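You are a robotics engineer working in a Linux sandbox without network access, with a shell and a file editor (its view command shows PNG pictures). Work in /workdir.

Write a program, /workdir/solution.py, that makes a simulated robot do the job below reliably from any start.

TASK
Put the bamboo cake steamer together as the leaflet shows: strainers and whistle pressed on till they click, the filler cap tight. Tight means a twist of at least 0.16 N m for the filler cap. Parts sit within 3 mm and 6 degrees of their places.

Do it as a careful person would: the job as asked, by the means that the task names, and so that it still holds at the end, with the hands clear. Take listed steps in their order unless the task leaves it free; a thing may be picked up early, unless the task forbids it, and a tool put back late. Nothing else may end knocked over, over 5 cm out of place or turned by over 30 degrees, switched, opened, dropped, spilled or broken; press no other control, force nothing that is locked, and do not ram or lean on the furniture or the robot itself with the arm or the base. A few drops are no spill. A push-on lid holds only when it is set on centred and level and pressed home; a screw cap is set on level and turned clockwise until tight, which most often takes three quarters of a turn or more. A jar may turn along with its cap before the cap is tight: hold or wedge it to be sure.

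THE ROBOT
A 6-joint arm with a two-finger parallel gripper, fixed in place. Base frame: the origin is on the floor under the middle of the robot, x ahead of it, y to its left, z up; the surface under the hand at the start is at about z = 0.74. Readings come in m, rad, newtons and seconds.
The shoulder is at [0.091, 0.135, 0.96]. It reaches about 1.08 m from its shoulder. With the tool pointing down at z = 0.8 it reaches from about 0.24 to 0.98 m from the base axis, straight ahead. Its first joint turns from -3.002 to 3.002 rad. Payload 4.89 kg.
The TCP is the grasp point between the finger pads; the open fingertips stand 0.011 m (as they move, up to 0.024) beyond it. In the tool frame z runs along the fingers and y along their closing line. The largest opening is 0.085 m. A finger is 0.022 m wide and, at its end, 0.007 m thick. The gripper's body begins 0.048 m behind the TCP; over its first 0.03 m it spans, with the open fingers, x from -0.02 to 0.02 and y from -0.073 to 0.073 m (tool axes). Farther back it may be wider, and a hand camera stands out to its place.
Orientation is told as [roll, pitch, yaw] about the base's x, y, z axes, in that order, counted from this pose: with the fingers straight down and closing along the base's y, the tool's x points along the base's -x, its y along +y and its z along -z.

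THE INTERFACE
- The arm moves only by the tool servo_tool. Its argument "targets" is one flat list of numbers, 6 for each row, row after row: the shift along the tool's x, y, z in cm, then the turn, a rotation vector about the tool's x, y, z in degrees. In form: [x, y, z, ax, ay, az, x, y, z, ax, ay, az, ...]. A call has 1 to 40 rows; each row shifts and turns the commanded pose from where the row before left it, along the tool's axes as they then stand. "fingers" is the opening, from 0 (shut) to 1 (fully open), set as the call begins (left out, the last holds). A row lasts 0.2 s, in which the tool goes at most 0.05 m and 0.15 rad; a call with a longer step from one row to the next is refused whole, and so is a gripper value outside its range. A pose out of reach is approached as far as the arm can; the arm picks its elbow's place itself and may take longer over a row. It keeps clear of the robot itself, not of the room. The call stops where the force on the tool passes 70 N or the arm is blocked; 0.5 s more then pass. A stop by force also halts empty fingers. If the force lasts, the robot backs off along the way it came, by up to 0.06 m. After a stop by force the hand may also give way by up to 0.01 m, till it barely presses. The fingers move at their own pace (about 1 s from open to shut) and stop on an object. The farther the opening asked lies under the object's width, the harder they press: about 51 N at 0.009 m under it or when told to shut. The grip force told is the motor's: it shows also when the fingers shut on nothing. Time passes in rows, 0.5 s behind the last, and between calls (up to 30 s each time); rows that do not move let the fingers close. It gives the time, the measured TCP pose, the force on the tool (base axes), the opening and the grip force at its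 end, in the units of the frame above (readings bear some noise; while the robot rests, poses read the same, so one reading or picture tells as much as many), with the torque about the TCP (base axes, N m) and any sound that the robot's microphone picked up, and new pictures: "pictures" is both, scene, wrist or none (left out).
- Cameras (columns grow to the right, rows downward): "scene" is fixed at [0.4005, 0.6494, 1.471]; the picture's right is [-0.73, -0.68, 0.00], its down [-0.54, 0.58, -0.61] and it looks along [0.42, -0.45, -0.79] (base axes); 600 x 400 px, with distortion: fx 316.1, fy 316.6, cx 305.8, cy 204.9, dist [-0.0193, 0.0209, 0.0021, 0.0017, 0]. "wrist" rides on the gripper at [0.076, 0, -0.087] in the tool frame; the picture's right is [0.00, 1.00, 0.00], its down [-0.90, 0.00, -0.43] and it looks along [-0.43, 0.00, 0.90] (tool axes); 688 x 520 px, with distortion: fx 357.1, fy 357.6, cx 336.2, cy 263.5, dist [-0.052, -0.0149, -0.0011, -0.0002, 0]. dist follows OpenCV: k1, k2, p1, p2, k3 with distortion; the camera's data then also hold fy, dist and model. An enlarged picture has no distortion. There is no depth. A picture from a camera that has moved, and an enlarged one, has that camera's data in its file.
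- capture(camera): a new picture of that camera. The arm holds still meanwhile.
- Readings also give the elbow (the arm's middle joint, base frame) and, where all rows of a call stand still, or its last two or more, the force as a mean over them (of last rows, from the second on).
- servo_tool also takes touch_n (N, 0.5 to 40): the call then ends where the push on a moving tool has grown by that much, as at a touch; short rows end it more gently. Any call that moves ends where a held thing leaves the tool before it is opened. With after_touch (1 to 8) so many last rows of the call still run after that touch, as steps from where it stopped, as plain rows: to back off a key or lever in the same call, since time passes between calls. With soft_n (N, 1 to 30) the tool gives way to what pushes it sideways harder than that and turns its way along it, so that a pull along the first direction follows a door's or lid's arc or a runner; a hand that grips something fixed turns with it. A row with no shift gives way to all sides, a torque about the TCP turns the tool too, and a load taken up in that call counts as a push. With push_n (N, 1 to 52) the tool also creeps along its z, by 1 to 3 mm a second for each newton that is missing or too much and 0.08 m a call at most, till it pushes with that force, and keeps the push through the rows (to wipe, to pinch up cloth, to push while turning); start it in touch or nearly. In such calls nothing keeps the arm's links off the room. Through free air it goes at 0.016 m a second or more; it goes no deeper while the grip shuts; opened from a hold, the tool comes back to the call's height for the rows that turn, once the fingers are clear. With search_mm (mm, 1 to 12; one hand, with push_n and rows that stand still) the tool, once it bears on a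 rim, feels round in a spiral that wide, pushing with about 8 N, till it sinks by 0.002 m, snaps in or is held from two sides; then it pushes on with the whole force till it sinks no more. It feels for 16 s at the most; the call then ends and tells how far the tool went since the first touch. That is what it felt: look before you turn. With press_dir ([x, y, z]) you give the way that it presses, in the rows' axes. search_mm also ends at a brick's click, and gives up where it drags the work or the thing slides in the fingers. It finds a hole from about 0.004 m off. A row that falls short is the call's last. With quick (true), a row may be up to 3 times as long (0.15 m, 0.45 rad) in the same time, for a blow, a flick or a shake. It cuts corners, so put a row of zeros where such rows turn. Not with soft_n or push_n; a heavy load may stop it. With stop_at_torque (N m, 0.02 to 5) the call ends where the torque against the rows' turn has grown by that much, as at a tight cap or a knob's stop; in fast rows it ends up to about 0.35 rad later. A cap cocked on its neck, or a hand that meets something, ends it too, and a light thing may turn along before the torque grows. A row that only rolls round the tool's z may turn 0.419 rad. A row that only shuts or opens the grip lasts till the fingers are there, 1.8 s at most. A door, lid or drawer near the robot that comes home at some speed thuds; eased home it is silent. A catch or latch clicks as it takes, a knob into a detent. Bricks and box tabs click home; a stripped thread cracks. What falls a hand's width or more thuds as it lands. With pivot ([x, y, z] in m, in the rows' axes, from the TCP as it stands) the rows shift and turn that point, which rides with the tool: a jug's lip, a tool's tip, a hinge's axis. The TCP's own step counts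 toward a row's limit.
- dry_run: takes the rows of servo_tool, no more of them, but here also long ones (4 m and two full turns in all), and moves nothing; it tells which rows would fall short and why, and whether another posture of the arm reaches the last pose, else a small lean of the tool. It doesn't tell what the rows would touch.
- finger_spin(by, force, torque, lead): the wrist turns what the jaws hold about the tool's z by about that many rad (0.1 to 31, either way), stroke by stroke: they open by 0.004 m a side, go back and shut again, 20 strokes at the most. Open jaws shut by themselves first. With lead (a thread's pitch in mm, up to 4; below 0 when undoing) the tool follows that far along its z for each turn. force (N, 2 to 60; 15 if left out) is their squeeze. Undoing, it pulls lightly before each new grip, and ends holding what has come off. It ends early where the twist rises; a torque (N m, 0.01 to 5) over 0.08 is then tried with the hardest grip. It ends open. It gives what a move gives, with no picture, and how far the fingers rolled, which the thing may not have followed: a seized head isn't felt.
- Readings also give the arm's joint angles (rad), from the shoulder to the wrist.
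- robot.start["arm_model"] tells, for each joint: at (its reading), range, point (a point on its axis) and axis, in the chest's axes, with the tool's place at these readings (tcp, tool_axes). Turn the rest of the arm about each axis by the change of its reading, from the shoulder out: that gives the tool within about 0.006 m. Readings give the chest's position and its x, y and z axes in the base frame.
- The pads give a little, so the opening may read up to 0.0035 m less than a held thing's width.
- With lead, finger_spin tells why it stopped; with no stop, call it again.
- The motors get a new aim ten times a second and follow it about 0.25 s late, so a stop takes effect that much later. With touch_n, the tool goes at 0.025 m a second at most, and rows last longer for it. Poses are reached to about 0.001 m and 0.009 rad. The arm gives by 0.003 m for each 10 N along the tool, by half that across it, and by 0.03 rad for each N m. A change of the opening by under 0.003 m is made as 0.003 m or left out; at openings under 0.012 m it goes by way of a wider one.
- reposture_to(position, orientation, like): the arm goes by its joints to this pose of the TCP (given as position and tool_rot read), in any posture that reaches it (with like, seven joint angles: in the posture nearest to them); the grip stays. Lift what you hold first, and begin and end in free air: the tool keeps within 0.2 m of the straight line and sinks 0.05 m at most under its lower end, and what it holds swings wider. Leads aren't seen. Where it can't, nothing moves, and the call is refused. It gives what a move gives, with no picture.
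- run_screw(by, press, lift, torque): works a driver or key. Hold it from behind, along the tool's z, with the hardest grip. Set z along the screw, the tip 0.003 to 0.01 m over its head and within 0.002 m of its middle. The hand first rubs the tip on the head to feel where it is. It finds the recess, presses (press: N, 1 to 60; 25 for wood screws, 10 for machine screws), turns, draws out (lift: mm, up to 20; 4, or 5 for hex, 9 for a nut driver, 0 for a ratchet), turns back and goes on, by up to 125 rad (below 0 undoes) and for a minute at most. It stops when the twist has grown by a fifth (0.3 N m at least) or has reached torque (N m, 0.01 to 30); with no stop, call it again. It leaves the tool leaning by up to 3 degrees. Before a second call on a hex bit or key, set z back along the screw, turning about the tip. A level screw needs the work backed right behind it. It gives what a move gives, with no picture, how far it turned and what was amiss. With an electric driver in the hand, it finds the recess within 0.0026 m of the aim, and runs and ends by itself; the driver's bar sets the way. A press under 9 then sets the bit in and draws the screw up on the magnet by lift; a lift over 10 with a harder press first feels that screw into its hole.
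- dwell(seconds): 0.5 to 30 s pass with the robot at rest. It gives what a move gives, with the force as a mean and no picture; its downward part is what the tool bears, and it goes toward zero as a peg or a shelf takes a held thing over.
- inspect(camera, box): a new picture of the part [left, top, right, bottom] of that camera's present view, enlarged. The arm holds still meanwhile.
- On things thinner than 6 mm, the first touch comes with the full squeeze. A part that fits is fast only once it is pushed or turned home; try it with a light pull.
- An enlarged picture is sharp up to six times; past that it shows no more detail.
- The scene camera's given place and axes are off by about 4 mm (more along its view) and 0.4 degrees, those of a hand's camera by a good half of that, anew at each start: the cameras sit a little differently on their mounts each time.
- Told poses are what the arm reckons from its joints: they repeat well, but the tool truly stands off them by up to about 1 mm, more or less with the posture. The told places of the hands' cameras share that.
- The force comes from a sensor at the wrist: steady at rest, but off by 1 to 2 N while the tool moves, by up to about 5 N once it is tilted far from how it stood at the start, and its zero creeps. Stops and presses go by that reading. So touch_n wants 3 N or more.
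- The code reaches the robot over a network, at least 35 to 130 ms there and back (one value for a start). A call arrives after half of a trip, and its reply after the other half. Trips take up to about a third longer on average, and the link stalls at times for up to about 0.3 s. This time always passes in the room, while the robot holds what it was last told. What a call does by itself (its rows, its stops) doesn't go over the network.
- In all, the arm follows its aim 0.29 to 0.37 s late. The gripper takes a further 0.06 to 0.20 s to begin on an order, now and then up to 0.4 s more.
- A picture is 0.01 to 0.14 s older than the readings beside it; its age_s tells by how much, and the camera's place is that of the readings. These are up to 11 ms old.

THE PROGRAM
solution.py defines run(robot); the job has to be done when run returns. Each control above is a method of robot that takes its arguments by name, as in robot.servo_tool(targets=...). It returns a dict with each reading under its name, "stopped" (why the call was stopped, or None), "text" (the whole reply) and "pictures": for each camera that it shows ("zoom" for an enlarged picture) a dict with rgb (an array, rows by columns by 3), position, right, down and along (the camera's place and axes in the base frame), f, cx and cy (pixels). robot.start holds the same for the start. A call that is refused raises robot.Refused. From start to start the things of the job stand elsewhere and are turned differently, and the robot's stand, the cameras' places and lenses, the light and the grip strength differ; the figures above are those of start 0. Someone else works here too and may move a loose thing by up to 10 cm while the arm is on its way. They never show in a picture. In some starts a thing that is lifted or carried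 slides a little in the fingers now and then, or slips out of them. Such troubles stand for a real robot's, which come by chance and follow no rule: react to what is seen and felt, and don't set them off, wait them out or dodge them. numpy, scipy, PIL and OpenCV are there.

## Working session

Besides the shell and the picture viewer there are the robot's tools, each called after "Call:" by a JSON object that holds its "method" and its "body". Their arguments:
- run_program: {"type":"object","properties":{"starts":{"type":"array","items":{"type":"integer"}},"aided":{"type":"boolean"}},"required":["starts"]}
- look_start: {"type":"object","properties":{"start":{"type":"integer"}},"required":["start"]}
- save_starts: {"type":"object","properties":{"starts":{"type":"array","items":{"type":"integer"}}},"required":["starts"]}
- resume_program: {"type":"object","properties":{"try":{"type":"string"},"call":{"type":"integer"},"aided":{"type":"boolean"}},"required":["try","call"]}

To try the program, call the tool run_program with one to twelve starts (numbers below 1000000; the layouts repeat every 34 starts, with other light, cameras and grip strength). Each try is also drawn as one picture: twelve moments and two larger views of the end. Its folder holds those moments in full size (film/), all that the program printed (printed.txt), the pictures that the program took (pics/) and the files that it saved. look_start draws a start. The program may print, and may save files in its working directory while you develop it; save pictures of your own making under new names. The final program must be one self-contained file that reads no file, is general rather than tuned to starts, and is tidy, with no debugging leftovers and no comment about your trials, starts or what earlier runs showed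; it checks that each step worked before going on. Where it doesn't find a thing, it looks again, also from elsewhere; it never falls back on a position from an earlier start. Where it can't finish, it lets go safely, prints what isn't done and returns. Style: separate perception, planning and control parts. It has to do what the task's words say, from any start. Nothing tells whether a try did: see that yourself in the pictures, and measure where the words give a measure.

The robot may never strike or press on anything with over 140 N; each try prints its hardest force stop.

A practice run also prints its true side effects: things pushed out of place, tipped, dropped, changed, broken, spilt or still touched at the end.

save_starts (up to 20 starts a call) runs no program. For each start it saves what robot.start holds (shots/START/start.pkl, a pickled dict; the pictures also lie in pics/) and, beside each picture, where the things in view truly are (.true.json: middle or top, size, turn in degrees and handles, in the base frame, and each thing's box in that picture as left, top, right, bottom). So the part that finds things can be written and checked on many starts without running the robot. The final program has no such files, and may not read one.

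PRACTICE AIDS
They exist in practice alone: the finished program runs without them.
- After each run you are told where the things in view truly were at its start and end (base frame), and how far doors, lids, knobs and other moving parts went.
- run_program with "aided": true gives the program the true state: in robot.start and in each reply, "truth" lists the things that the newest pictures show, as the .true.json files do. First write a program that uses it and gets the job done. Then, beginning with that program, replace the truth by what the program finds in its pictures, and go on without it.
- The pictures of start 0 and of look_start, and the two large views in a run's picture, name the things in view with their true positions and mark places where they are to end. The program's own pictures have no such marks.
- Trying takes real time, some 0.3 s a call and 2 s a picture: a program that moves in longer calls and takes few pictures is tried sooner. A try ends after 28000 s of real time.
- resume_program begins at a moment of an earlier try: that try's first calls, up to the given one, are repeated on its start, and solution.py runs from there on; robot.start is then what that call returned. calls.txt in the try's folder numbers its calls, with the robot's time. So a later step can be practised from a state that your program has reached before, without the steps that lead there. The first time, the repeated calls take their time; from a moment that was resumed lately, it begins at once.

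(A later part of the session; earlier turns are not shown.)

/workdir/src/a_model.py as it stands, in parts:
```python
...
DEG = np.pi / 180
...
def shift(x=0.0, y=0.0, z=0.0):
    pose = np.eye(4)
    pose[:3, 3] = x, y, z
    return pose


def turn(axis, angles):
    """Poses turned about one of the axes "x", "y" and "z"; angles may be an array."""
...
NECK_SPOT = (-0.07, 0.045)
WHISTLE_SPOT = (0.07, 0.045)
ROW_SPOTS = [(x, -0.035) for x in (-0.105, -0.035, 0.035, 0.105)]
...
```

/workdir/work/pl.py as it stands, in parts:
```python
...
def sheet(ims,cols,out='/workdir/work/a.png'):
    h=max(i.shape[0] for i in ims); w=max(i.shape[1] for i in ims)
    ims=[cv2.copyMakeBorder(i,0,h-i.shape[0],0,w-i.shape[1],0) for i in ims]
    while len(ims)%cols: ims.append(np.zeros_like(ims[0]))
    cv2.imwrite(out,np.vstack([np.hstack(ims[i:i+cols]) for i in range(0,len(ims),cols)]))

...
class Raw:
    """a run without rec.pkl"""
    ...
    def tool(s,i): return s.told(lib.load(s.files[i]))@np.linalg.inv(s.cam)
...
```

Call:
{"method": "run_program", "body": {"starts": [201,202,203,204,205,206,207,208,209,210,211,212]}}

```text
start 201: the program ran to its end; ended at 954 s after 434 calls; force stops 0; side effects: none; picture: runs/023_start201/film.png
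truly, at the start (base frame, m): putu boiler middle [0.565, -0.433, 0.779], turned -135.0 degrees; short bamboo tube middle [0.852, -0.312, 0.768], turned 163.0 degrees; tube lid middle [0.319, -0.488, 0.755], turned 120.0 degrees; short bamboo tube middle [0.642, -0.551, 0.768], turned -28.0 degrees; tube lid middle [0.447, -0.29, 0.755], turned -136.0 degrees; tall bamboo tube middle [0.703, -0.237, 0.78], turned 6.0 degrees; tube lid middle [0.465, -0.21, 0.755], turned 88.0 degrees; tall bamboo tube middle [0.263, -0.564, 0.78], turned -175.0 degrees; tube lid middle [0.309, -0.347, 0.755], turned -91.0 degrees; brass strainer middle [0.749, -0.436, 0.75], turned 166.0 degrees; brass strainer middle [0.418, -0.348, 0.75], turned 39.0 degrees; brass strainer middle [0.765, -0.266, 0.75], turned -32.0 degrees; brass strainer middle [0.316, -0.608, 0.75], turned 154.0 degrees; filler cap middle [0.787, -0.126, 0.749], turned -161.0 degrees; steam whistle middle [0.39, -0.656, 0.751], turned 34.0 degrees
truly, at the end (base frame, m): putu boiler middle [0.567, -0.434, 0.779], turned -136.0 degrees; short bamboo tube middle [0.618, -0.336, 0.834], turned 133.0 degrees; tube lid middle [0.469, -0.482, 0.893], turned 22.0 degrees; short bamboo tube middle [0.568, -0.385, 0.834], turned 69.0 degrees; tube lid middle [0.569, -0.385, 0.869], turned 171.0 degrees; tall bamboo tube middle [0.468, -0.482, 0.846], turned -151.0 degrees; tube lid middle [0.519, -0.434, 0.893], turned -3.0 degrees; tall bamboo tube middle [0.518, -0.433, 0.846], turned 139.0 degrees; tube lid middle [0.618, -0.336, 0.869], turned 29.0 degrees; filler cap middle [0.649, -0.417, 0.816], turned 177.0 degrees; steam whistle middle [0.549, -0.515, 0.829], turned -143.0 degrees
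The steamer is put together.

start 202: the program ran to its end; ended at 983 s after 418 calls; force stops 0; side effects: none; picture: runs/023_start202/film.png
truly, at the start (base frame, m): putu boiler middle [0.663, 0.49, 0.779], turned -90.0 degrees; short bamboo tube middle [0.772, 0.734, 0.768], turned 156.0 degrees; tube lid middle [0.444, 0.277, 0.755], turned 26.0 degrees; short bamboo tube middle [0.8, 0.418, 0.768], turned 86.0 degrees; tube lid middle [0.52, 0.54, 0.755], turned 22.0 degrees; tall bamboo tube middle [0.466, 0.725, 0.78], turned -88.0 degrees; tube lid middle [0.534, 0.667, 0.755], turned -117.0 degrees; tall bamboo tube middle [0.586, 0.292, 0.78], turned -115.0 degrees; tube lid middle [0.433, 0.532, 0.755], turned -81.0 degrees; brass strainer middle [0.67, 0.734, 0.75], turned -20.0 degrees; brass strainer middle [0.521, 0.399, 0.75], turned 81.0 degrees; brass strainer middle [0.456, 0.657, 0.75], turned -105.0 degrees; brass strainer middle [0.557, 0.162, 0.75], turned 78.0 degrees; filler cap middle [0.569, 0.768, 0.749], turned 56.0 degrees; steam whistle middle [0.791, 0.549, 0.751], turned 103.0 degrees
truly, at the end (base frame, m): putu boiler middle [0.663, 0.49, 0.779], turned -90.0 degrees; short bamboo tube middle [0.628, 0.525, 0.834], turned -134.0 degrees; tube lid middle [0.629, 0.595, 0.869], turned 93.0 degrees; short bamboo tube middle [0.629, 0.595, 0.834], turned -162.0 degrees; tube lid middle [0.629, 0.385, 0.893], turned 119.0 degrees; tall bamboo tube middle [0.629, 0.455, 0.846], turned -51.0 degrees; tube lid middle [0.628, 0.454, 0.893], turned -27.0 degrees; tall bamboo tube middle [0.629, 0.385, 0.846], turned -123.0 degrees; tube lid middle [0.628, 0.525, 0.869], turned -21.0 degrees; filler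 cap middle [0.708, 0.56, 0.816], turned 140.0 degrees; steam whistle middle [0.708, 0.42, 0.829], turned -114.0 degrees
The steamer is put together.

start 203: the program ran to its end; ended at 922 s after 409 calls; force stops 0; side effects: none; picture: runs/023_start203/film.png
truly, at the start (base frame, m): putu boiler middle [0.729, 0.335, 0.779], turned 83.0 degrees; short bamboo tube middle [0.595, 0.56, 0.768], turned -139.0 degrees; tube lid middle [0.389, 0.334, 0.755], turned -126.0 degrees; short bamboo tube middle [0.65, -0.015, 0.768], turned -156.0 degrees; tube lid middle [0.487, 0.489, 0.755], turned 171.0 degrees; tall bamboo tube middle [0.504, 0.713, 0.78], turned 53.0 degrees; tube lid middle [0.713, 0.669, 0.755], turned -79.0 degrees; tall bamboo tube middle [0.575, 0.202, 0.78], turned 54.0 degrees; tube lid middle [0.569, 0.074, 0.755], turned -9.0 degrees; brass strainer middle [0.407, 0.422, 0.75], turned 168.0 degrees; brass strainer middle [0.718, 0.121, 0.75], turned -114.0 degrees; brass strainer middle [0.642, 0.703, 0.75], turned -131.0 degrees; brass strainer middle [0.5, 0.002, 0.75], turned -10.0 degrees; filler cap middle [0.622, 0.633, 0.749], turned -46.0 degrees; steam whistle middle [0.788, 0.078, 0.751], turned -168.0 degrees
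truly, at the end (base frame, m): putu boiler middle [0.729, 0.334, 0.779], turned 83.0 degrees; short bamboo tube middle [0.76, 0.295, 0.834], turned -70.0 degrees; tube lid middle [0.76, 0.294, 0.869], turned -73.0 degrees; short bamboo tube middle [0.751, 0.226, 0.834], turned 152.0 degrees; tube lid middle [0.751, 0.225, 0.869], turned -144.0 degrees; tall bamboo tube middle [0.769, 0.365, 0.846], turned 83.0 degrees; tube lid middle [0.777, 0.434, 0.893], turned -55.0 degrees; tall bamboo tube middle [0.777, 0.434, 0.846], turned 137.0 degrees; tube lid middle [0.769, 0.364, 0.893], turned 81.0 degrees; filler cap middle [0.676, 0.27, 0.816], turned -89.0 degrees; steam whistle middle [0.693, 0.409, 0.829], turned -155.0 degrees; steamer leaflet middle [0.956, 0.294, 0.873], turned -94.0 degrees
The steamer is put together.

start 204: the program ran to its end; ended at 905 s after 435 calls; force stops 0; side effects: none; picture: runs/023_start204/film.png
truly, at the start (base frame, m): putu boiler middle [0.605, 0.061, 0.779], turned -166.0 degrees; short bamboo tube middle [0.819, 0.346, 0.768], turned -166.0 degrees; tube lid middle [0.652, 0.291, 0.755], turned -103.0 degrees; short bamboo tube middle [0.603, -0.169, 0.768], turned 17.0 degrees; tube lid middle [0.57, 0.216, 0.755], turned 90.0 degrees; tall bamboo tube middle [0.803, 0.259, 0.78], turned 165.0 degrees; tube lid middle [0.877, 0.031, 0.755], turned -38.0 degrees; tall bamboo tube middle [0.461, -0.178, 0.78], turned -5.0 degrees; tube lid middle [0.8, -0.174, 0.755], turned 180.0 degrees; brass strainer middle [0.807, 0.412, 0.75], turned -60.0 degrees; brass strainer middle [0.7, -0.277, 0.75], turned 93.0 degrees; brass strainer middle [0.536, 0.365, 0.75], turned 162.0 degrees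; brass strainer middle [0.864, -0.127, 0.75], turned 158.0 degrees; filler cap middle [0.71, 0.424, 0.749], turned 12.0 degrees; steam whistle middle [0.837, -0.248, 0.751], turned -53.0 degrees
truly, at the end (base frame, m): putu boiler middle [0.606, 0.061, 0.779], turned -167.0 degrees; short bamboo tube middle [0.632, 0.104, 0.834], turned 132.0 degrees; tube lid middle [0.564, 0.088, 0.893], turned -104.0 degrees; short bamboo tube middle [0.7, 0.119, 0.834], turned 72.0 degrees; tube lid middle [0.497, 0.071, 0.893], turned 163.0 degrees; tall bamboo tube middle [0.564, 0.087, 0.846], turned 172.0 degrees; tube lid middle [0.632, 0.104, 0.869], turned -18.0 degrees; tall bamboo tube middle [0.496, 0.071, 0.846], turned 47.0 degrees; tube lid middle [0.7, 0.119, 0.869], turned -152.0 degrees; filler cap middle [0.684, 0.034, 0.816], turned -10.0 degrees; steam whistle middle [0.548, 0.001, 0.829], turned 155.0 degrees
The steamer is put together.

start 205: the program ran to its end; ended at 1060 s after 503 calls; force stops 0; side effects: none; picture: runs/023_start205/film.png
truly, at the start (base frame, m): putu boiler middle [0.751, 0.431, 0.779], turned -92.0 degrees; short bamboo tube middle [0.695, 0.841, 0.768], turned -59.0 degrees; tube lid middle [0.573, 0.475, 0.755], turned -94.0 degrees; short bamboo tube middle [0.737, 0.096, 0.768], turned -93.0 degrees; tube lid middle [0.732, 0.694, 0.755], turned -164.0 degrees; tall bamboo tube middle [0.434, 0.47, 0.78], turned 80.0 degrees; tube lid middle [0.544, 0.327, 0.755], turned -66.0 degrees; tall bamboo tube middle [0.552, 0.11, 0.78], turned 2.0 degrees; tube lid middle [0.804, 0.215, 0.755], turned -100.0 degrees; brass strainer middle [0.659, 0.64, 0.75], turned 95.0 degrees; brass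 strainer middle [0.593, 0.257, 0.75], turned 71.0 degrees; brass strainer middle [0.813, 0.697, 0.75], turned -98.0 degrees; brass strainer middle [0.724, 0.168, 0.75], turned -106.0 degrees; filler cap middle [0.534, 0.721, 0.749], turned -61.0 degrees; steam whistle middle [0.784, 0.038, 0.751], turned 175.0 degrees
truly, at the end (base frame, m): putu boiler middle [0.752, 0.43, 0.779], turned -93.0 degrees; short bamboo tube middle [0.72, 0.467, 0.834], turned -47.0 degrees; tube lid middle [0.717, 0.396, 0.893], turned -7.0 degrees; short bamboo tube middle [0.723, 0.537, 0.834], turned 16.0 degrees; tube lid middle [0.713, 0.328, 0.893], turned 51.0 degrees; tall bamboo tube middle [0.716, 0.397, 0.846], turned 133.0 degrees; tube lid middle [0.723, 0.536, 0.869], turned -2.0 degrees; tall bamboo tube middle [0.713, 0.327, 0.846], turned 82.0 degrees; tube lid middle [0.72, 0.467, 0.869], turned -96.0 degrees; filler cap middle [0.801, 0.498, 0.816], turned -85.0 degrees; steam whistle middle [0.794, 0.358, 0.829], turned 169.0 degrees; steamer leaflet middle [0.992, 0.351, 0.873], turned -84.0 degrees
tube lid 2: the fingers did not close on the tube lid
The steamer is put together.

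start 206: the program ran to its end; ended at 909 s after 424 calls; force stops 0; side effects: none; picture: runs/023_start206/film.png
truly, at the start (base frame, m): putu boiler middle [0.646, 0.46, 0.779], turned 3.0 degrees; short bamboo tube middle [0.679, 0.609, 0.768], turned 86.0 degrees; tube lid middle [0.613, 0.757, 0.755], turned 21.0 degrees; short bamboo tube middle [0.771, 0.315, 0.768], turned 128.0 degrees; tube lid middle [0.525, 0.598, 0.755], turned 116.0 degrees; tall bamboo tube middle [0.765, 0.603, 0.78], turned 143.0 degrees; tube lid middle [0.534, 0.747, 0.755], turned -145.0 degrees; tall bamboo tube middle [0.601, 0.245, 0.78], turned 180.0 degrees; tube lid middle [0.492, 0.115, 0.755], turned 80.0 degrees; brass strainer middle [0.546, 0.658, 0.75], turned 0.0 degrees; brass strainer middle [0.69, 0.27, 0.75], turned -27.0 degrees; brass strainer middle [0.49, 0.323, 0.75], turned 43.0 degrees; brass strainer middle [0.788, 0.042, 0.75], turned -108.0 degrees; filler cap middle [0.631, 0.675, 0.749], turned 36.0 degrees; steam whistle middle [0.757, 0.223, 0.751], turned 179.0 degrees
truly, at the end (base frame, m): putu boiler middle [0.646, 0.46, 0.779], turned 3.0 degrees; short bamboo tube middle [0.543, 0.421, 0.834], turned 59.0 degrees; tube lid middle [0.753, 0.43, 0.893], turned -21.0 degrees; short bamboo tube middle [0.613, 0.423, 0.834], turned 41.0 degrees; tube lid middle [0.613, 0.422, 0.869], turned 28.0 degrees; tall bamboo tube middle [0.753, 0.43, 0.846], turned -124.0 degrees; tube lid middle [0.684, 0.426, 0.893], turned -165.0 degrees; tall bamboo tube middle [0.683, 0.427, 0.846], turned 175.0 degrees; tube lid middle [0.543, 0.42, 0.869], turned 81.0 degrees; filler cap middle [0.574, 0.502, 0.816], turned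 -30.0 degrees; steam whistle middle [0.714, 0.508, 0.829], turned -158.0 degrees; steamer leaflet middle [0.932, 0.299, 0.873], turned -92.0 degrees
The steamer is put together.

start 207: the program ran to its end; ended at 959 s after 442 calls; force stops 0; side effects: none; picture: runs/023_start207/film.png
truly, at the start (base frame, m): putu boiler middle [0.716, 0.359, 0.779], turned -89.0 degrees; short bamboo tube middle [0.483, 0.593, 0.768], turned 87.0 degrees; tube lid middle [0.504, 0.401, 0.755], turned 3.0 degrees; short bamboo tube middle [0.557, 0.085, 0.768], turned -28.0 degrees; tube lid middle [0.639, 0.595, 0.755], turned -100.0 degrees; tall bamboo tube middle [0.844, 0.569, 0.78], turned 17.0 degrees; tube lid middle [0.535, 0.316, 0.755], turned -156.0 degrees; tall bamboo tube middle [0.677, 0.142, 0.78], turned 97.0 degrees; tube lid middle [0.772, 0.083, 0.755], turned -96.0 degrees; brass strainer middle [0.448, 0.483, 0.75], turned 90.0 degrees; brass strainer middle [0.485, 0.236, 0.75], turned -178.0 degrees; brass strainer middle [0.587, 0.71, 0.75], turned -151.0 degrees; brass strainer middle [0.704, 0.046, 0.75], turned -172.0 degrees; filler cap middle [0.748, 0.656, 0.749], turned 19.0 degrees; steam whistle middle [0.858, 0.304, 0.751], turned 110.0 degrees
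truly, at the end (base frame, m): putu boiler middle [0.716, 0.36, 0.779], turned -88.0 degrees; short bamboo tube middle [0.678, 0.464, 0.834], turned 158.0 degrees; tube lid middle [0.684, 0.255, 0.893], turned 65.0 degrees; short bamboo tube middle [0.68, 0.394, 0.834], turned 68.0 degrees; tube lid middle [0.68, 0.395, 0.869], turned -69.0 degrees; tall bamboo tube middle [0.684, 0.254, 0.846], turned -110.0 degrees; tube lid middle [0.682, 0.325, 0.893], turned -87.0 degrees; tall bamboo tube middle [0.682, 0.324, 0.846], turned -89.0 degrees; tube lid middle [0.678, 0.465, 0.869], turned 3.0 degrees; filler cap middle [0.76, 0.431, 0.816], turned 133.0 degrees; steam whistle middle [0.763, 0.291, 0.829], turned -151.0 degrees; steamer leaflet middle [1.011, 0.358, 0.873], turned -93.0 degrees
The steamer is put together.

start 208: the program ran to its end; ended at 1017 s after 490 calls; force stops 0; side effects: none; picture: runs/023_start208/film.png
truly, at the start (base frame, m): putu boiler middle [0.706, 0.383, 0.779], turned -104.0 degrees; short bamboo tube middle [0.333, 0.601, 0.768], turned 85.0 degrees; tube lid middle [0.539, 0.615, 0.755], turned -99.0 degrees; short bamboo tube middle [0.464, 0.112, 0.768], turned 160.0 degrees; tube lid middle [0.512, 0.29, 0.755], turned 148.0 degrees; tall bamboo tube middle [0.541, 0.751, 0.78], turned -144.0 degrees; tube lid middle [0.544, 0.495, 0.755], turned -113.0 degrees; tall bamboo tube middle [0.624, 0.161, 0.78], turned -81.0 degrees; tube lid middle [0.59, 0.035, 0.755], turned 131.0 degrees; brass strainer middle [0.653, 0.688, 0.75], turned -149.0 degrees; brass strainer middle [0.71, 0.002, 0.75], turned 90.0 degrees; brass strainer middle [0.708, 0.62, 0.75], turned 71.0 degrees; brass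 strainer middle [0.558, 0.149, 0.75], turned 65.0 degrees; filler cap middle [0.623, 0.628, 0.749], turned -95.0 degrees; steam whistle middle [0.546, 0.403, 0.751], turned -141.0 degrees
truly, at the end (base frame, m): putu boiler middle [0.706, 0.383, 0.779], turned -104.0 degrees; short bamboo tube middle [0.699, 0.493, 0.834], turned 135.0 degrees; tube lid middle [0.68, 0.426, 0.869], turned -68.0 degrees; short bamboo tube middle [0.68, 0.426, 0.834], turned -132.0 degrees; tube lid middle [0.646, 0.291, 0.893], turned -149.0 degrees; tall bamboo tube middle [0.646, 0.29, 0.846], turned -128.0 degrees; tube lid middle [0.663, 0.358, 0.893], turned -67.0 degrees; tall bamboo tube middle [0.664, 0.358, 0.846], turned -59.0 degrees; tube lid middle [0.699, 0.494, 0.869], turned -149.0 degrees; filler cap middle [0.767, 0.439, 0.816], turned -63.0 degrees; steam whistle middle [0.732, 0.304, 0.829], turned 92.0 degrees; steamer leaflet middle [0.955, 0.297, 0.873], turned -96.0 degrees
filler cap: the fingers did not close on the filler cap
The steamer is put together.

start 209: the program ran to its end; ended at 1163 s after 532 calls; force stops 0; side effects: none; picture: runs/023_start209/film.png
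truly, at the start (base frame, m): putu boiler middle [0.602, -0.458, 0.779], turned -142.0 degrees; short bamboo tube middle [0.729, -0.25, 0.768], turned -1.0 degrees; tube lid middle [0.218, -0.49, 0.755], turned -126.0 degrees; short bamboo tube middle [0.482, -0.711, 0.768], turned 77.0 degrees; tube lid middle [0.666, -0.174, 0.755], turned 57.0 degrees; tall bamboo tube middle [0.58, -0.277, 0.78], turned -134.0 degrees; tube lid middle [0.865, -0.281, 0.755], turned 87.0 degrees; tall bamboo tube middle [0.446, -0.607, 0.78], turned 44.0 degrees; tube lid middle [0.448, -0.29, 0.755], turned 173.0 degrees; brass strainer middle [0.604, -0.056, 0.75], turned -95.0 degrees; brass strainer middle [0.393, -0.473, 0.75], turned 93.0 degrees; brass strainer middle [0.532, -0.341, 0.75], turned -126.0 degrees; brass strainer middle [0.272, -0.543, 0.75], turned 78.0 degrees; filler cap middle [0.815, -0.336, 0.749], turned -84.0 degrees; steam whistle middle [0.356, -0.624, 0.751], turned 44.0 degrees
truly, at the end (base frame, m): putu boiler middle [0.601, -0.459, 0.779], turned -142.0 degrees; short bamboo tube middle [0.664, -0.368, 0.834], turned -136.0 degrees; tube lid middle [0.553, -0.454, 0.893], turned -178.0 degrees; short bamboo tube middle [0.608, -0.411, 0.834], turned 173.0 degrees; tube lid middle [0.608, -0.411, 0.869], turned 124.0 degrees; tall bamboo tube middle [0.553, -0.453, 0.846], turned 136.0 degrees; tube lid middle [0.497, -0.496, 0.893], turned -56.0 degrees; tall bamboo tube middle [0.497, -0.496, 0.846], turned 47.0 degrees; tube lid middle [0.664, -0.368, 0.869], turned -97.0 degrees; filler cap middle [0.684, -0.452, 0.816], turned -150.0 degrees; steam whistle middle [0.573, -0.537, 0.829], turned -137.0 degrees; steamer leaflet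 middle [0.754, -0.663, 0.873], turned -137.0 degrees
steam whistle: the steam whistle has slipped out of the fingers
short bamboo tube 2: the short bamboo tube has slipped out of the fingers
The steamer is put together.

start 210: the program ran to its end; ended at 1076 s after 474 calls; force stops 0; side effects: none; picture: runs/023_start210/film.png
truly, at the start (base frame, m): putu boiler middle [0.713, 0.34, 0.779], turned -90.0 degrees; short bamboo tube middle [0.696, 0.563, 0.768], turned 105.0 degrees; tube lid middle [0.836, 0.483, 0.755], turned -89.0 degrees; short bamboo tube middle [0.558, 0.008, 0.768], turned 71.0 degrees; tube lid middle [0.574, 0.256, 0.755], turned 77.0 degrees; tall bamboo tube middle [0.563, 0.327, 0.78], turned -171.0 degrees; tube lid middle [0.548, 0.634, 0.755], turned 150.0 degrees; tall bamboo tube middle [0.737, 0.007, 0.78], turned -58.0 degrees; tube lid middle [0.65, -0.001, 0.755], turned -98.0 degrees; brass strainer middle [0.431, 0.451, 0.75], turned 11.0 degrees; brass strainer middle [0.789, 0.128, 0.75], turned 128.0 degrees; brass strainer middle [0.763, 0.618, 0.75], turned 14.0 degrees; brass strainer middle [0.624, 0.147, 0.75], turned -173.0 degrees; filler cap middle [0.542, 0.519, 0.749], turned 21.0 degrees; steam whistle middle [0.593, 0.091, 0.751], turned -146.0 degrees
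truly, at the end (base frame, m): putu boiler middle [0.714, 0.34, 0.779], turned -90.0 degrees; short bamboo tube middle [0.68, 0.375, 0.834], turned -75.0 degrees; tube lid middle [0.679, 0.236, 0.893], turned 180.0 degrees; short bamboo tube middle [0.68, 0.445, 0.834], turned -162.0 degrees; tube lid middle [0.679, 0.306, 0.893], turned 174.0 degrees; tall bamboo tube middle [0.679, 0.235, 0.846], turned -104.0 degrees; tube lid middle [0.68, 0.375, 0.869], turned -165.0 degrees; tall bamboo tube middle [0.679, 0.305, 0.846], turned 39.0 degrees; tube lid middle [0.681, 0.445, 0.869], turned 7.0 degrees; filler cap middle [0.759, 0.409, 0.816], turned 7.0 degrees; steam whistle middle [0.758, 0.269, 0.829], turned -178.0 degrees; steamer leaflet middle [0.99, 0.294, 0.873], turned -95.0 degrees
filler cap: the fingers did not close on the filler cap
The steamer is put together.

start 211: the program ran to its end; ended at 1052 s after 454 calls; force stops 0; side effects: none; picture: runs/023_start211/film.png
truly, at the start (base frame, m): putu boiler middle [0.763, 0.39, 0.779], turned -90.0 degrees; short bamboo tube middle [0.83, 0.619, 0.768], turned -64.0 degrees; tube lid middle [0.554, 0.631, 0.755], turned -108.0 degrees; short bamboo tube middle [0.615, 0.267, 0.768], turned 8.0 degrees; tube lid middle [0.557, 0.531, 0.755], turned -164.0 degrees; tall bamboo tube middle [0.671, 0.766, 0.78], turned -178.0 degrees; tube lid middle [0.572, 0.412, 0.755], turned -122.0 degrees; tall bamboo tube middle [0.712, 0.112, 0.78], turned -99.0 degrees; tube lid middle [0.654, 0.036, 0.755], turned -146.0 degrees; brass strainer middle [0.683, 0.674, 0.75], turned -165.0 degrees; brass strainer middle [0.448, 0.201, 0.75], turned -12.0 degrees; brass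 strainer middle [0.637, 0.456, 0.75], turned -128.0 degrees; brass strainer middle [0.823, 0.124, 0.75], turned 15.0 degrees; filler cap middle [0.716, 0.613, 0.749], turned 129.0 degrees; steam whistle middle [0.648, 0.368, 0.751], turned 45.0 degrees
truly, at the end (base frame, m): putu boiler middle [0.764, 0.39, 0.779], turned -90.0 degrees; short bamboo tube middle [0.729, 0.424, 0.834], turned 145.0 degrees; tube lid middle [0.729, 0.355, 0.893], turned -64.0 degrees; short bamboo tube middle [0.73, 0.495, 0.834], turned 121.0 degrees; tube lid middle [0.728, 0.284, 0.893], turned -111.0 degrees; tall bamboo tube middle [0.728, 0.284, 0.846], turned 39.0 degrees; tube lid middle [0.729, 0.424, 0.869], turned -62.0 degrees; tall bamboo tube middle [0.729, 0.354, 0.846], turned -10.0 degrees; tube lid middle [0.729, 0.494, 0.869], turned -48.0 degrees; filler cap middle [0.809, 0.459, 0.816], turned 42.0 degrees; steam whistle middle [0.808, 0.319, 0.829], turned -160.0 degrees
The steamer is put together.

start 212: the program ran to its end; ended at 1100 s after 480 calls; force stops 0; side effects: none; picture: runs/023_start212/film.png
truly, at the start (base frame, m): putu boiler middle [0.734, 0.422, 0.779], turned -76.0 degrees; short bamboo tube middle [0.547, 0.66, 0.768], turned -11.0 degrees; tube lid middle [0.546, 0.226, 0.755], turned -109.0 degrees; short bamboo tube middle [0.592, 0.086, 0.768], turned -164.0 degrees; tube lid middle [0.653, 0.183, 0.755], turned -72.0 degrees; tall bamboo tube middle [0.471, 0.62, 0.78], turned 109.0 degrees; tube lid middle [0.53, 0.459, 0.755], turned -56.0 degrees; tall bamboo tube middle [0.442, 0.235, 0.78], turned -5.0 degrees; tube lid middle [0.564, 0.338, 0.755], turned -103.0 degrees; brass strainer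 middle [0.583, 0.552, 0.75], turned 81.0 degrees; brass strainer middle [0.823, 0.029, 0.75], turned 10.0 degrees; brass strainer middle [0.722, 0.715, 0.75], turned 98.0 degrees; brass strainer middle [0.853, 0.126, 0.75], turned 127.0 degrees; filler cap middle [0.721, 0.638, 0.749], turned -58.0 degrees; steam whistle middle [0.789, 0.144, 0.751], turned -64.0 degrees
truly, at the end (base frame, m): putu boiler middle [0.734, 0.422, 0.779], turned -76.0 degrees; short bamboo tube middle [0.691, 0.448, 0.834], turned 48.0 degrees; tube lid middle [0.708, 0.38, 0.893], turned -12.0 degrees; short bamboo tube middle [0.675, 0.515, 0.834], turned 157.0 degrees; tube lid middle [0.725, 0.313, 0.893], turned 10.0 degrees; tall bamboo tube middle [0.725, 0.312, 0.846], turned 167.0 degrees; tube lid middle [0.674, 0.515, 0.869], turned 18.0 degrees; tall bamboo tube middle [0.708, 0.38, 0.846], turned 84.0 degrees; tube lid middle [0.691, 0.448, 0.869], turned -22.0 degrees; filler cap middle [0.76, 0.5, 0.816], turned 30.0 degrees; steam whistle middle [0.794, 0.364, 0.829], turned -161.0 degrees
filler cap: the fingers did not close on the filler cap
The steamer is put together.
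```

```bash
cd /workdir; cat src/a_model.py src/b_perception.py src/c_planning.py src/d_control.py src/e_job.py | cmp - solution.py && echo "solution.py is the final build"; cp solution.py keep/solution_023.py; mkdir -p keep/src_023; cp src/*.py keep/src_023/; ls runs/023_start208 runs/023_start208/film; ls runs/023_start208/pics | wc -l; head -c 1500 runs/023_start208/calls.txt; echo; cat runs/023_start208/printed.txt
```

```text
solution.py is the final build
runs/023_start208:
calls.txt
film
film.png
pics
printed.txt
solution.py

runs/023_start208/film:
00_0s.png
01_26s.png
02_81s.png
03_133s.png
04_166s.png
05_213s.png
06_320s.png
07_408s.png
08_509s.png
09_634s.png
10_869s.png
11_1017s.png
162
1 2.1 s servo_tool
2 3.0 s servo_tool
3 3.0 s capture
4 6.2 s servo_tool
5 6.3 s capture
6 9.8 s servo_tool
7 9.9 s capture
8 13.5 s servo_tool
9 14.4 s servo_tool
10 15.5 s servo_tool
11 15.6 s capture
12 18.7 s servo_tool
13 19.6 s servo_tool
14 20.7 s servo_tool
15 21.6 s servo_tool
16 22.7 s servo_tool
17 22.7 s capture
18 26.0 s servo_tool
19 26.9 s servo_tool
20 27.9 s servo_tool
21 28.0 s capture
22 31.4 s servo_tool
23 32.3 s servo_tool
24 33.4 s servo_tool
25 33.5 s capture
26 39.8 s servo_tool
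27 40.7 s servo_tool
28 41.8 s servo_tool
29 41.9 s capture
30 45.6 s servo_tool
31 46.5 s servo_tool
32 47.6 s servo_tool
33 47.6 s capture
34 51.4 s servo_tool
35 52.2 s servo_tool
36 53.3 s servo_tool
37 53.5 s capture
38 57.2 s servo_tool
39 58.1 s servo_tool
40 59.1 s servo_tool
41 59.2 s capture
42 80.8 s servo_tool
43 81.7 s servo_tool
44 82.8 s servo_tool
45 83.7 s servo_tool
46 84.7 s servo_tool
47 84.8 s capture
48 88.5 s servo_tool
49 89.4 s servo_tool
50 90.5 s servo_tool
51 90.6 s capture
52 94.5 s servo_tool
53 94.5 s capture
54 96.9 s servo_tool
55 97.8 s servo_tool
56 98.9 s servo_tool
57 99.0 s capture
58 102.9 s servo_tool
59 102.9 s capture
60 106.7 s servo_tool
61 106.7 s capture
62 132.6 s servo_tool
63 132.7 s capture
64 136.9 s servo_tool
65 141.4 s servo_tool
66 143.1 s servo_tool
67 144.8 s servo_tool
68 146.5 s servo_tool
69 147.6 s servo_tool
70 149.1 s servo_tool
71 152.4 s servo_tool
72 153.3 s servo_tool
73 154.4 s servo_tool
74 155.3 s servo_tool
filler cap: the fingers did not close on the filler cap
The steamer is put together.
```

View /workdir/runs/023_start209/film.png

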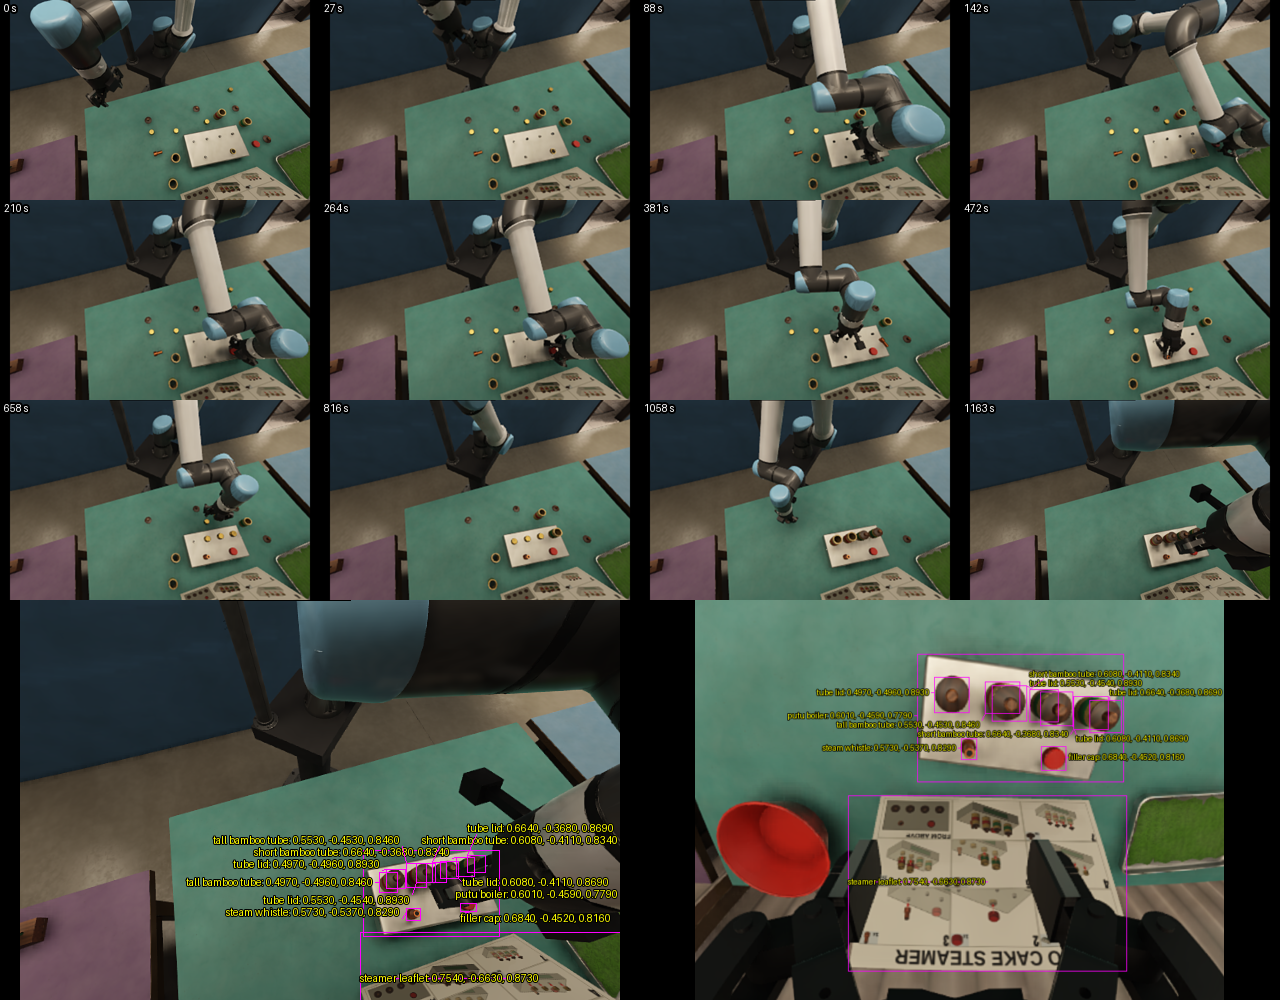

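```bash
cd /workdir/work; export OMP_NUM_THREADS=1 OPENBLAS_NUM_THREADS=1; cat > t31.py <<'EOF'
from pl import *
# true end places as reported: boiler (x,y,yaw), cap, whistle, short x2, tall x2, low lids x2, high lids x2
E={201:[(.567,-.434,-136),(.649,-.417),(.549,-.515),(.618,-.336),(.568,-.385),(.468,-.482),(.518,-.433),(.569,-.385),(.618,-.336),(.469,-.482),(.519,-.434)],
202:[(.663,.49,-90),(.708,.56),(.708,.42),(.628,.525),(.629,.595),(.629,.455),(.629,.385),(.629,.595),(.628,.525),(.629,.385),(.628,.454)],
203:[(.729,.334,83),(.676,.27),(.693,.409),(.76,.295),(.751,.226),(.769,.365),(.777,.434),(.76,.294),(.751,.225),(.777,.434),(.769,.364)],
204:[(.606,.061,-167),(.684,.034),(.548,.001),(.632,.104),(.7,.119),(.564,.087),(.496,.071),(.632,.104),(.7,.119),(.564,.088),(.497,.071)],
205:[(.752,.43,-93),(.801,.498),(.794,.358),(.72,.467),(.723,.537),(.716,.397),(.713,.327),(.723,.536),(.72,.467),(.717,.396),(.713,.328)],
206:[(.646,.46,3),(.574,.502),(.714,.508),(.543,.421),(.613,.423),(.753,.43),(.683,.427),(.613,.422),(.543,.42),(.753,.43),(.684,.426)],
207:[(.716,.36,-88),(.76,.431),(.763,.291),(.678,.464),(.68,.394),(.684,.254),(.682,.324),(.68,.395),(.678,.465),(.684,.255),(.682,.325)],
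208:[(.706,.383,-104),(.767,.439),(.732,.304),(.699,.493),(.68,.426),(.646,.29),(.664,.358),(.68,.426),(.699,.494),(.646,.291),(.663,.358)],
209:[(.601,-.459,-142),(.684,-.452),(.573,-.537),(.664,-.368),(.608,-.411),(.553,-.453),(.497,-.496),(.608,-.411),(.664,-.368),(.553,-.454),(.497,-.496)],
210:[(.714,.34,-90),(.759,.409),(.758,.269),(.68,.375),(.68,.445),(.679,.235),(.679,.305),(.68,.375),(.681,.445),(.679,.236),(.679,.306)],
211:[(.764,.39,-90),(.809,.459),(.808,.319),(.729,.424),(.73,.495),(.728,.284),(.729,.354),(.729,.424),(.729,.494),(.729,.355),(.728,.284)],
212:[(.734,.422,-76),(.76,.5),(.794,.364),(.691,.448),(.675,.515),(.725,.312),(.708,.38),(.674,.515),(.691,.448),(.708,.38),(.725,.313)]}
S=[[NECK_SPOT],[WHISTLE_SPOT]]+[ROW_SPOTS[:2]]*2+[ROW_SPOTS[2:]]*2+[ROW_SPOTS[:2]]*2+[ROW_SPOTS[2:]]*2
for k,(b,*P) in E.items():
    B=shift(b[0],b[1])@turn('z',b[2]*DEG)
    print(k,'worst %.1f mm'%(1000*max(min(np.linalg.norm((B@shift(*s))[:2,3]-p) for s in ss) for p,ss in zip(P,S))),end='; ')
print()
for k in (205,208,210,212):
    fs=sorted(glob.glob('/workdir/runs/023_start%d/pics/*.png'%k)); R=Raw('023_start%d'%k)
    print(k,[(i,np.round(R.tool(i)[:3,3],2).tolist()) for i in range(len(R.files)) if R.tool(i)[2,3]<0.9][:30 if k==205 else 4])
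EOF
python3 t31.py
```

```text
201 worst 1.9 mm; 202 worst 1.0 mm; 203 worst 1.1 mm; 204 worst 1.3 mm; 205 worst 2.0 mm; 206 worst 1.5 mm; 207 worst 1.6 mm; 208 worst 1.7 mm; 209 worst 2.2 mm; 210 worst 2.0 mm; 211 worst 1.4 mm; 212 worst 1.4 mm; 
205 [(16, [0.54, 0.73, 0.86]), (19, [0.8, 0.03, 0.86]), (20, [0.46, -0.06, 0.86]), (23, [0.59, 0.26, 0.86]), (26, [0.73, 0.17, 0.86]), (29, [0.66, 0.64, 0.86]), (32, [0.81, 0.7, 0.86]), (33, [0.71, 0.25, 0.89]), (35, [0.74, 0.09, 0.85]), (38, [0.69, 0.84, 0.86]), (41, [0.44, 0.47, 0.86]), (44, [0.55, 0.11, 0.86]), (47, [0.55, 0.33, 0.86]), (50, [0.57, 0.48, 0.86]), (66, [0.81, 0.21, 0.86]), (69, [0.61, 0.55, 0.86]), (72, [0.73, 0.69, 0.86])]
208 [(17, [0.62, 0.63, 0.86]), (31, [0.59, 0.56, 0.86]), (34, [0.53, 0.39, 0.86]), (37, [0.71, 0.0, 0.86])]
210 [(16, [0.54, 0.52, 0.86]), (29, [0.69, 0.37, 0.9]), (30, [0.47, 0.57, 0.86]), (33, [0.58, 0.09, 0.86])]
212 [(16, [0.72, 0.64, 0.86]), (29, [0.7, 0.44, 0.9]), (30, [0.81, 0.66, 0.86]), (31, [0.8, 0.43, 0.89])]
```

```bash
cd /workdir/work; export OMP_NUM_THREADS=1 OPENBLAS_NUM_THREADS=1; cat > t32.py <<'EOF'
from pl import *
ims=[]
for k,a,b in ((205,50,69),(208,17,31),(210,16,30),(212,16,30)):
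    R=Raw('023_start%d'%k)
    for i,tag in ((a,'look before miss'),(b,'look before next grip')):
        im=cv2.resize(cv2.imread(R.files[i]),None,fx=0.5,fy=0.5,interpolation=cv2.INTER_AREA)
        cv2.putText(im,'%d %s %s'%(k,tag,np.round(R.tool(i)[:2,3],2)),(4,14),0,0.42,(0,255,255),1); ims.append(im)
sheet(ims[::2]+ims[1::2],4)
EOF
python3 t32.py
```

```text
(no output)
```

View /workdir/work/a.png

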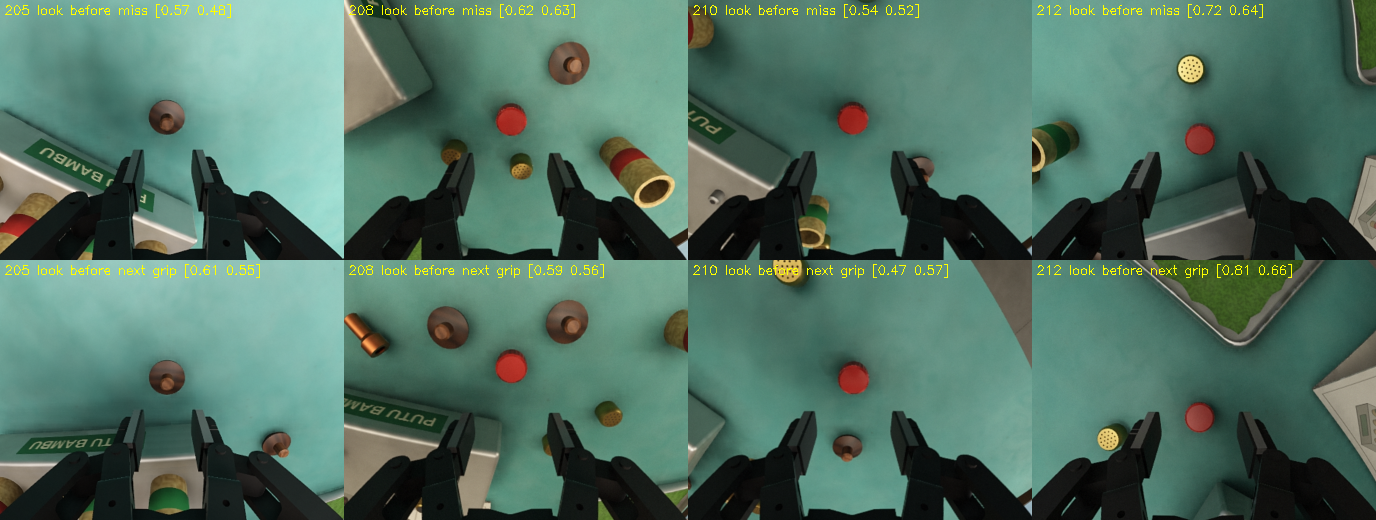

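```bash
cd /workdir/runs; for b in 015 017 020 023; do echo -n "$b: "; n=0; for d in ${b}_*; do if grep -q "The steamer is put together" $d/printed.txt; then n=$((n+1)); else echo -n "[$d: $(tail -1 $d/printed.txt | cut -c1-90)] "; fi; done; echo "$n of $(ls -d ${b}_* | wc -l)"; done; cmp /workdir/solution.py 023_start212/solution.py && echo "same file as last run"
```

```text
015: [015_start36: AttributeError: 'NoneType' object has no attribute 'goal'] 9 of 10
017: 10 of 10
020: [020_start193: Not done: tube lid 4] [020_start194: Not done: brass strainer 3, brass strainer 4, short bamboo tube 1, short bamboo tube 2, ta] 10 of 12
023: 12 of 12
same file as last run
```

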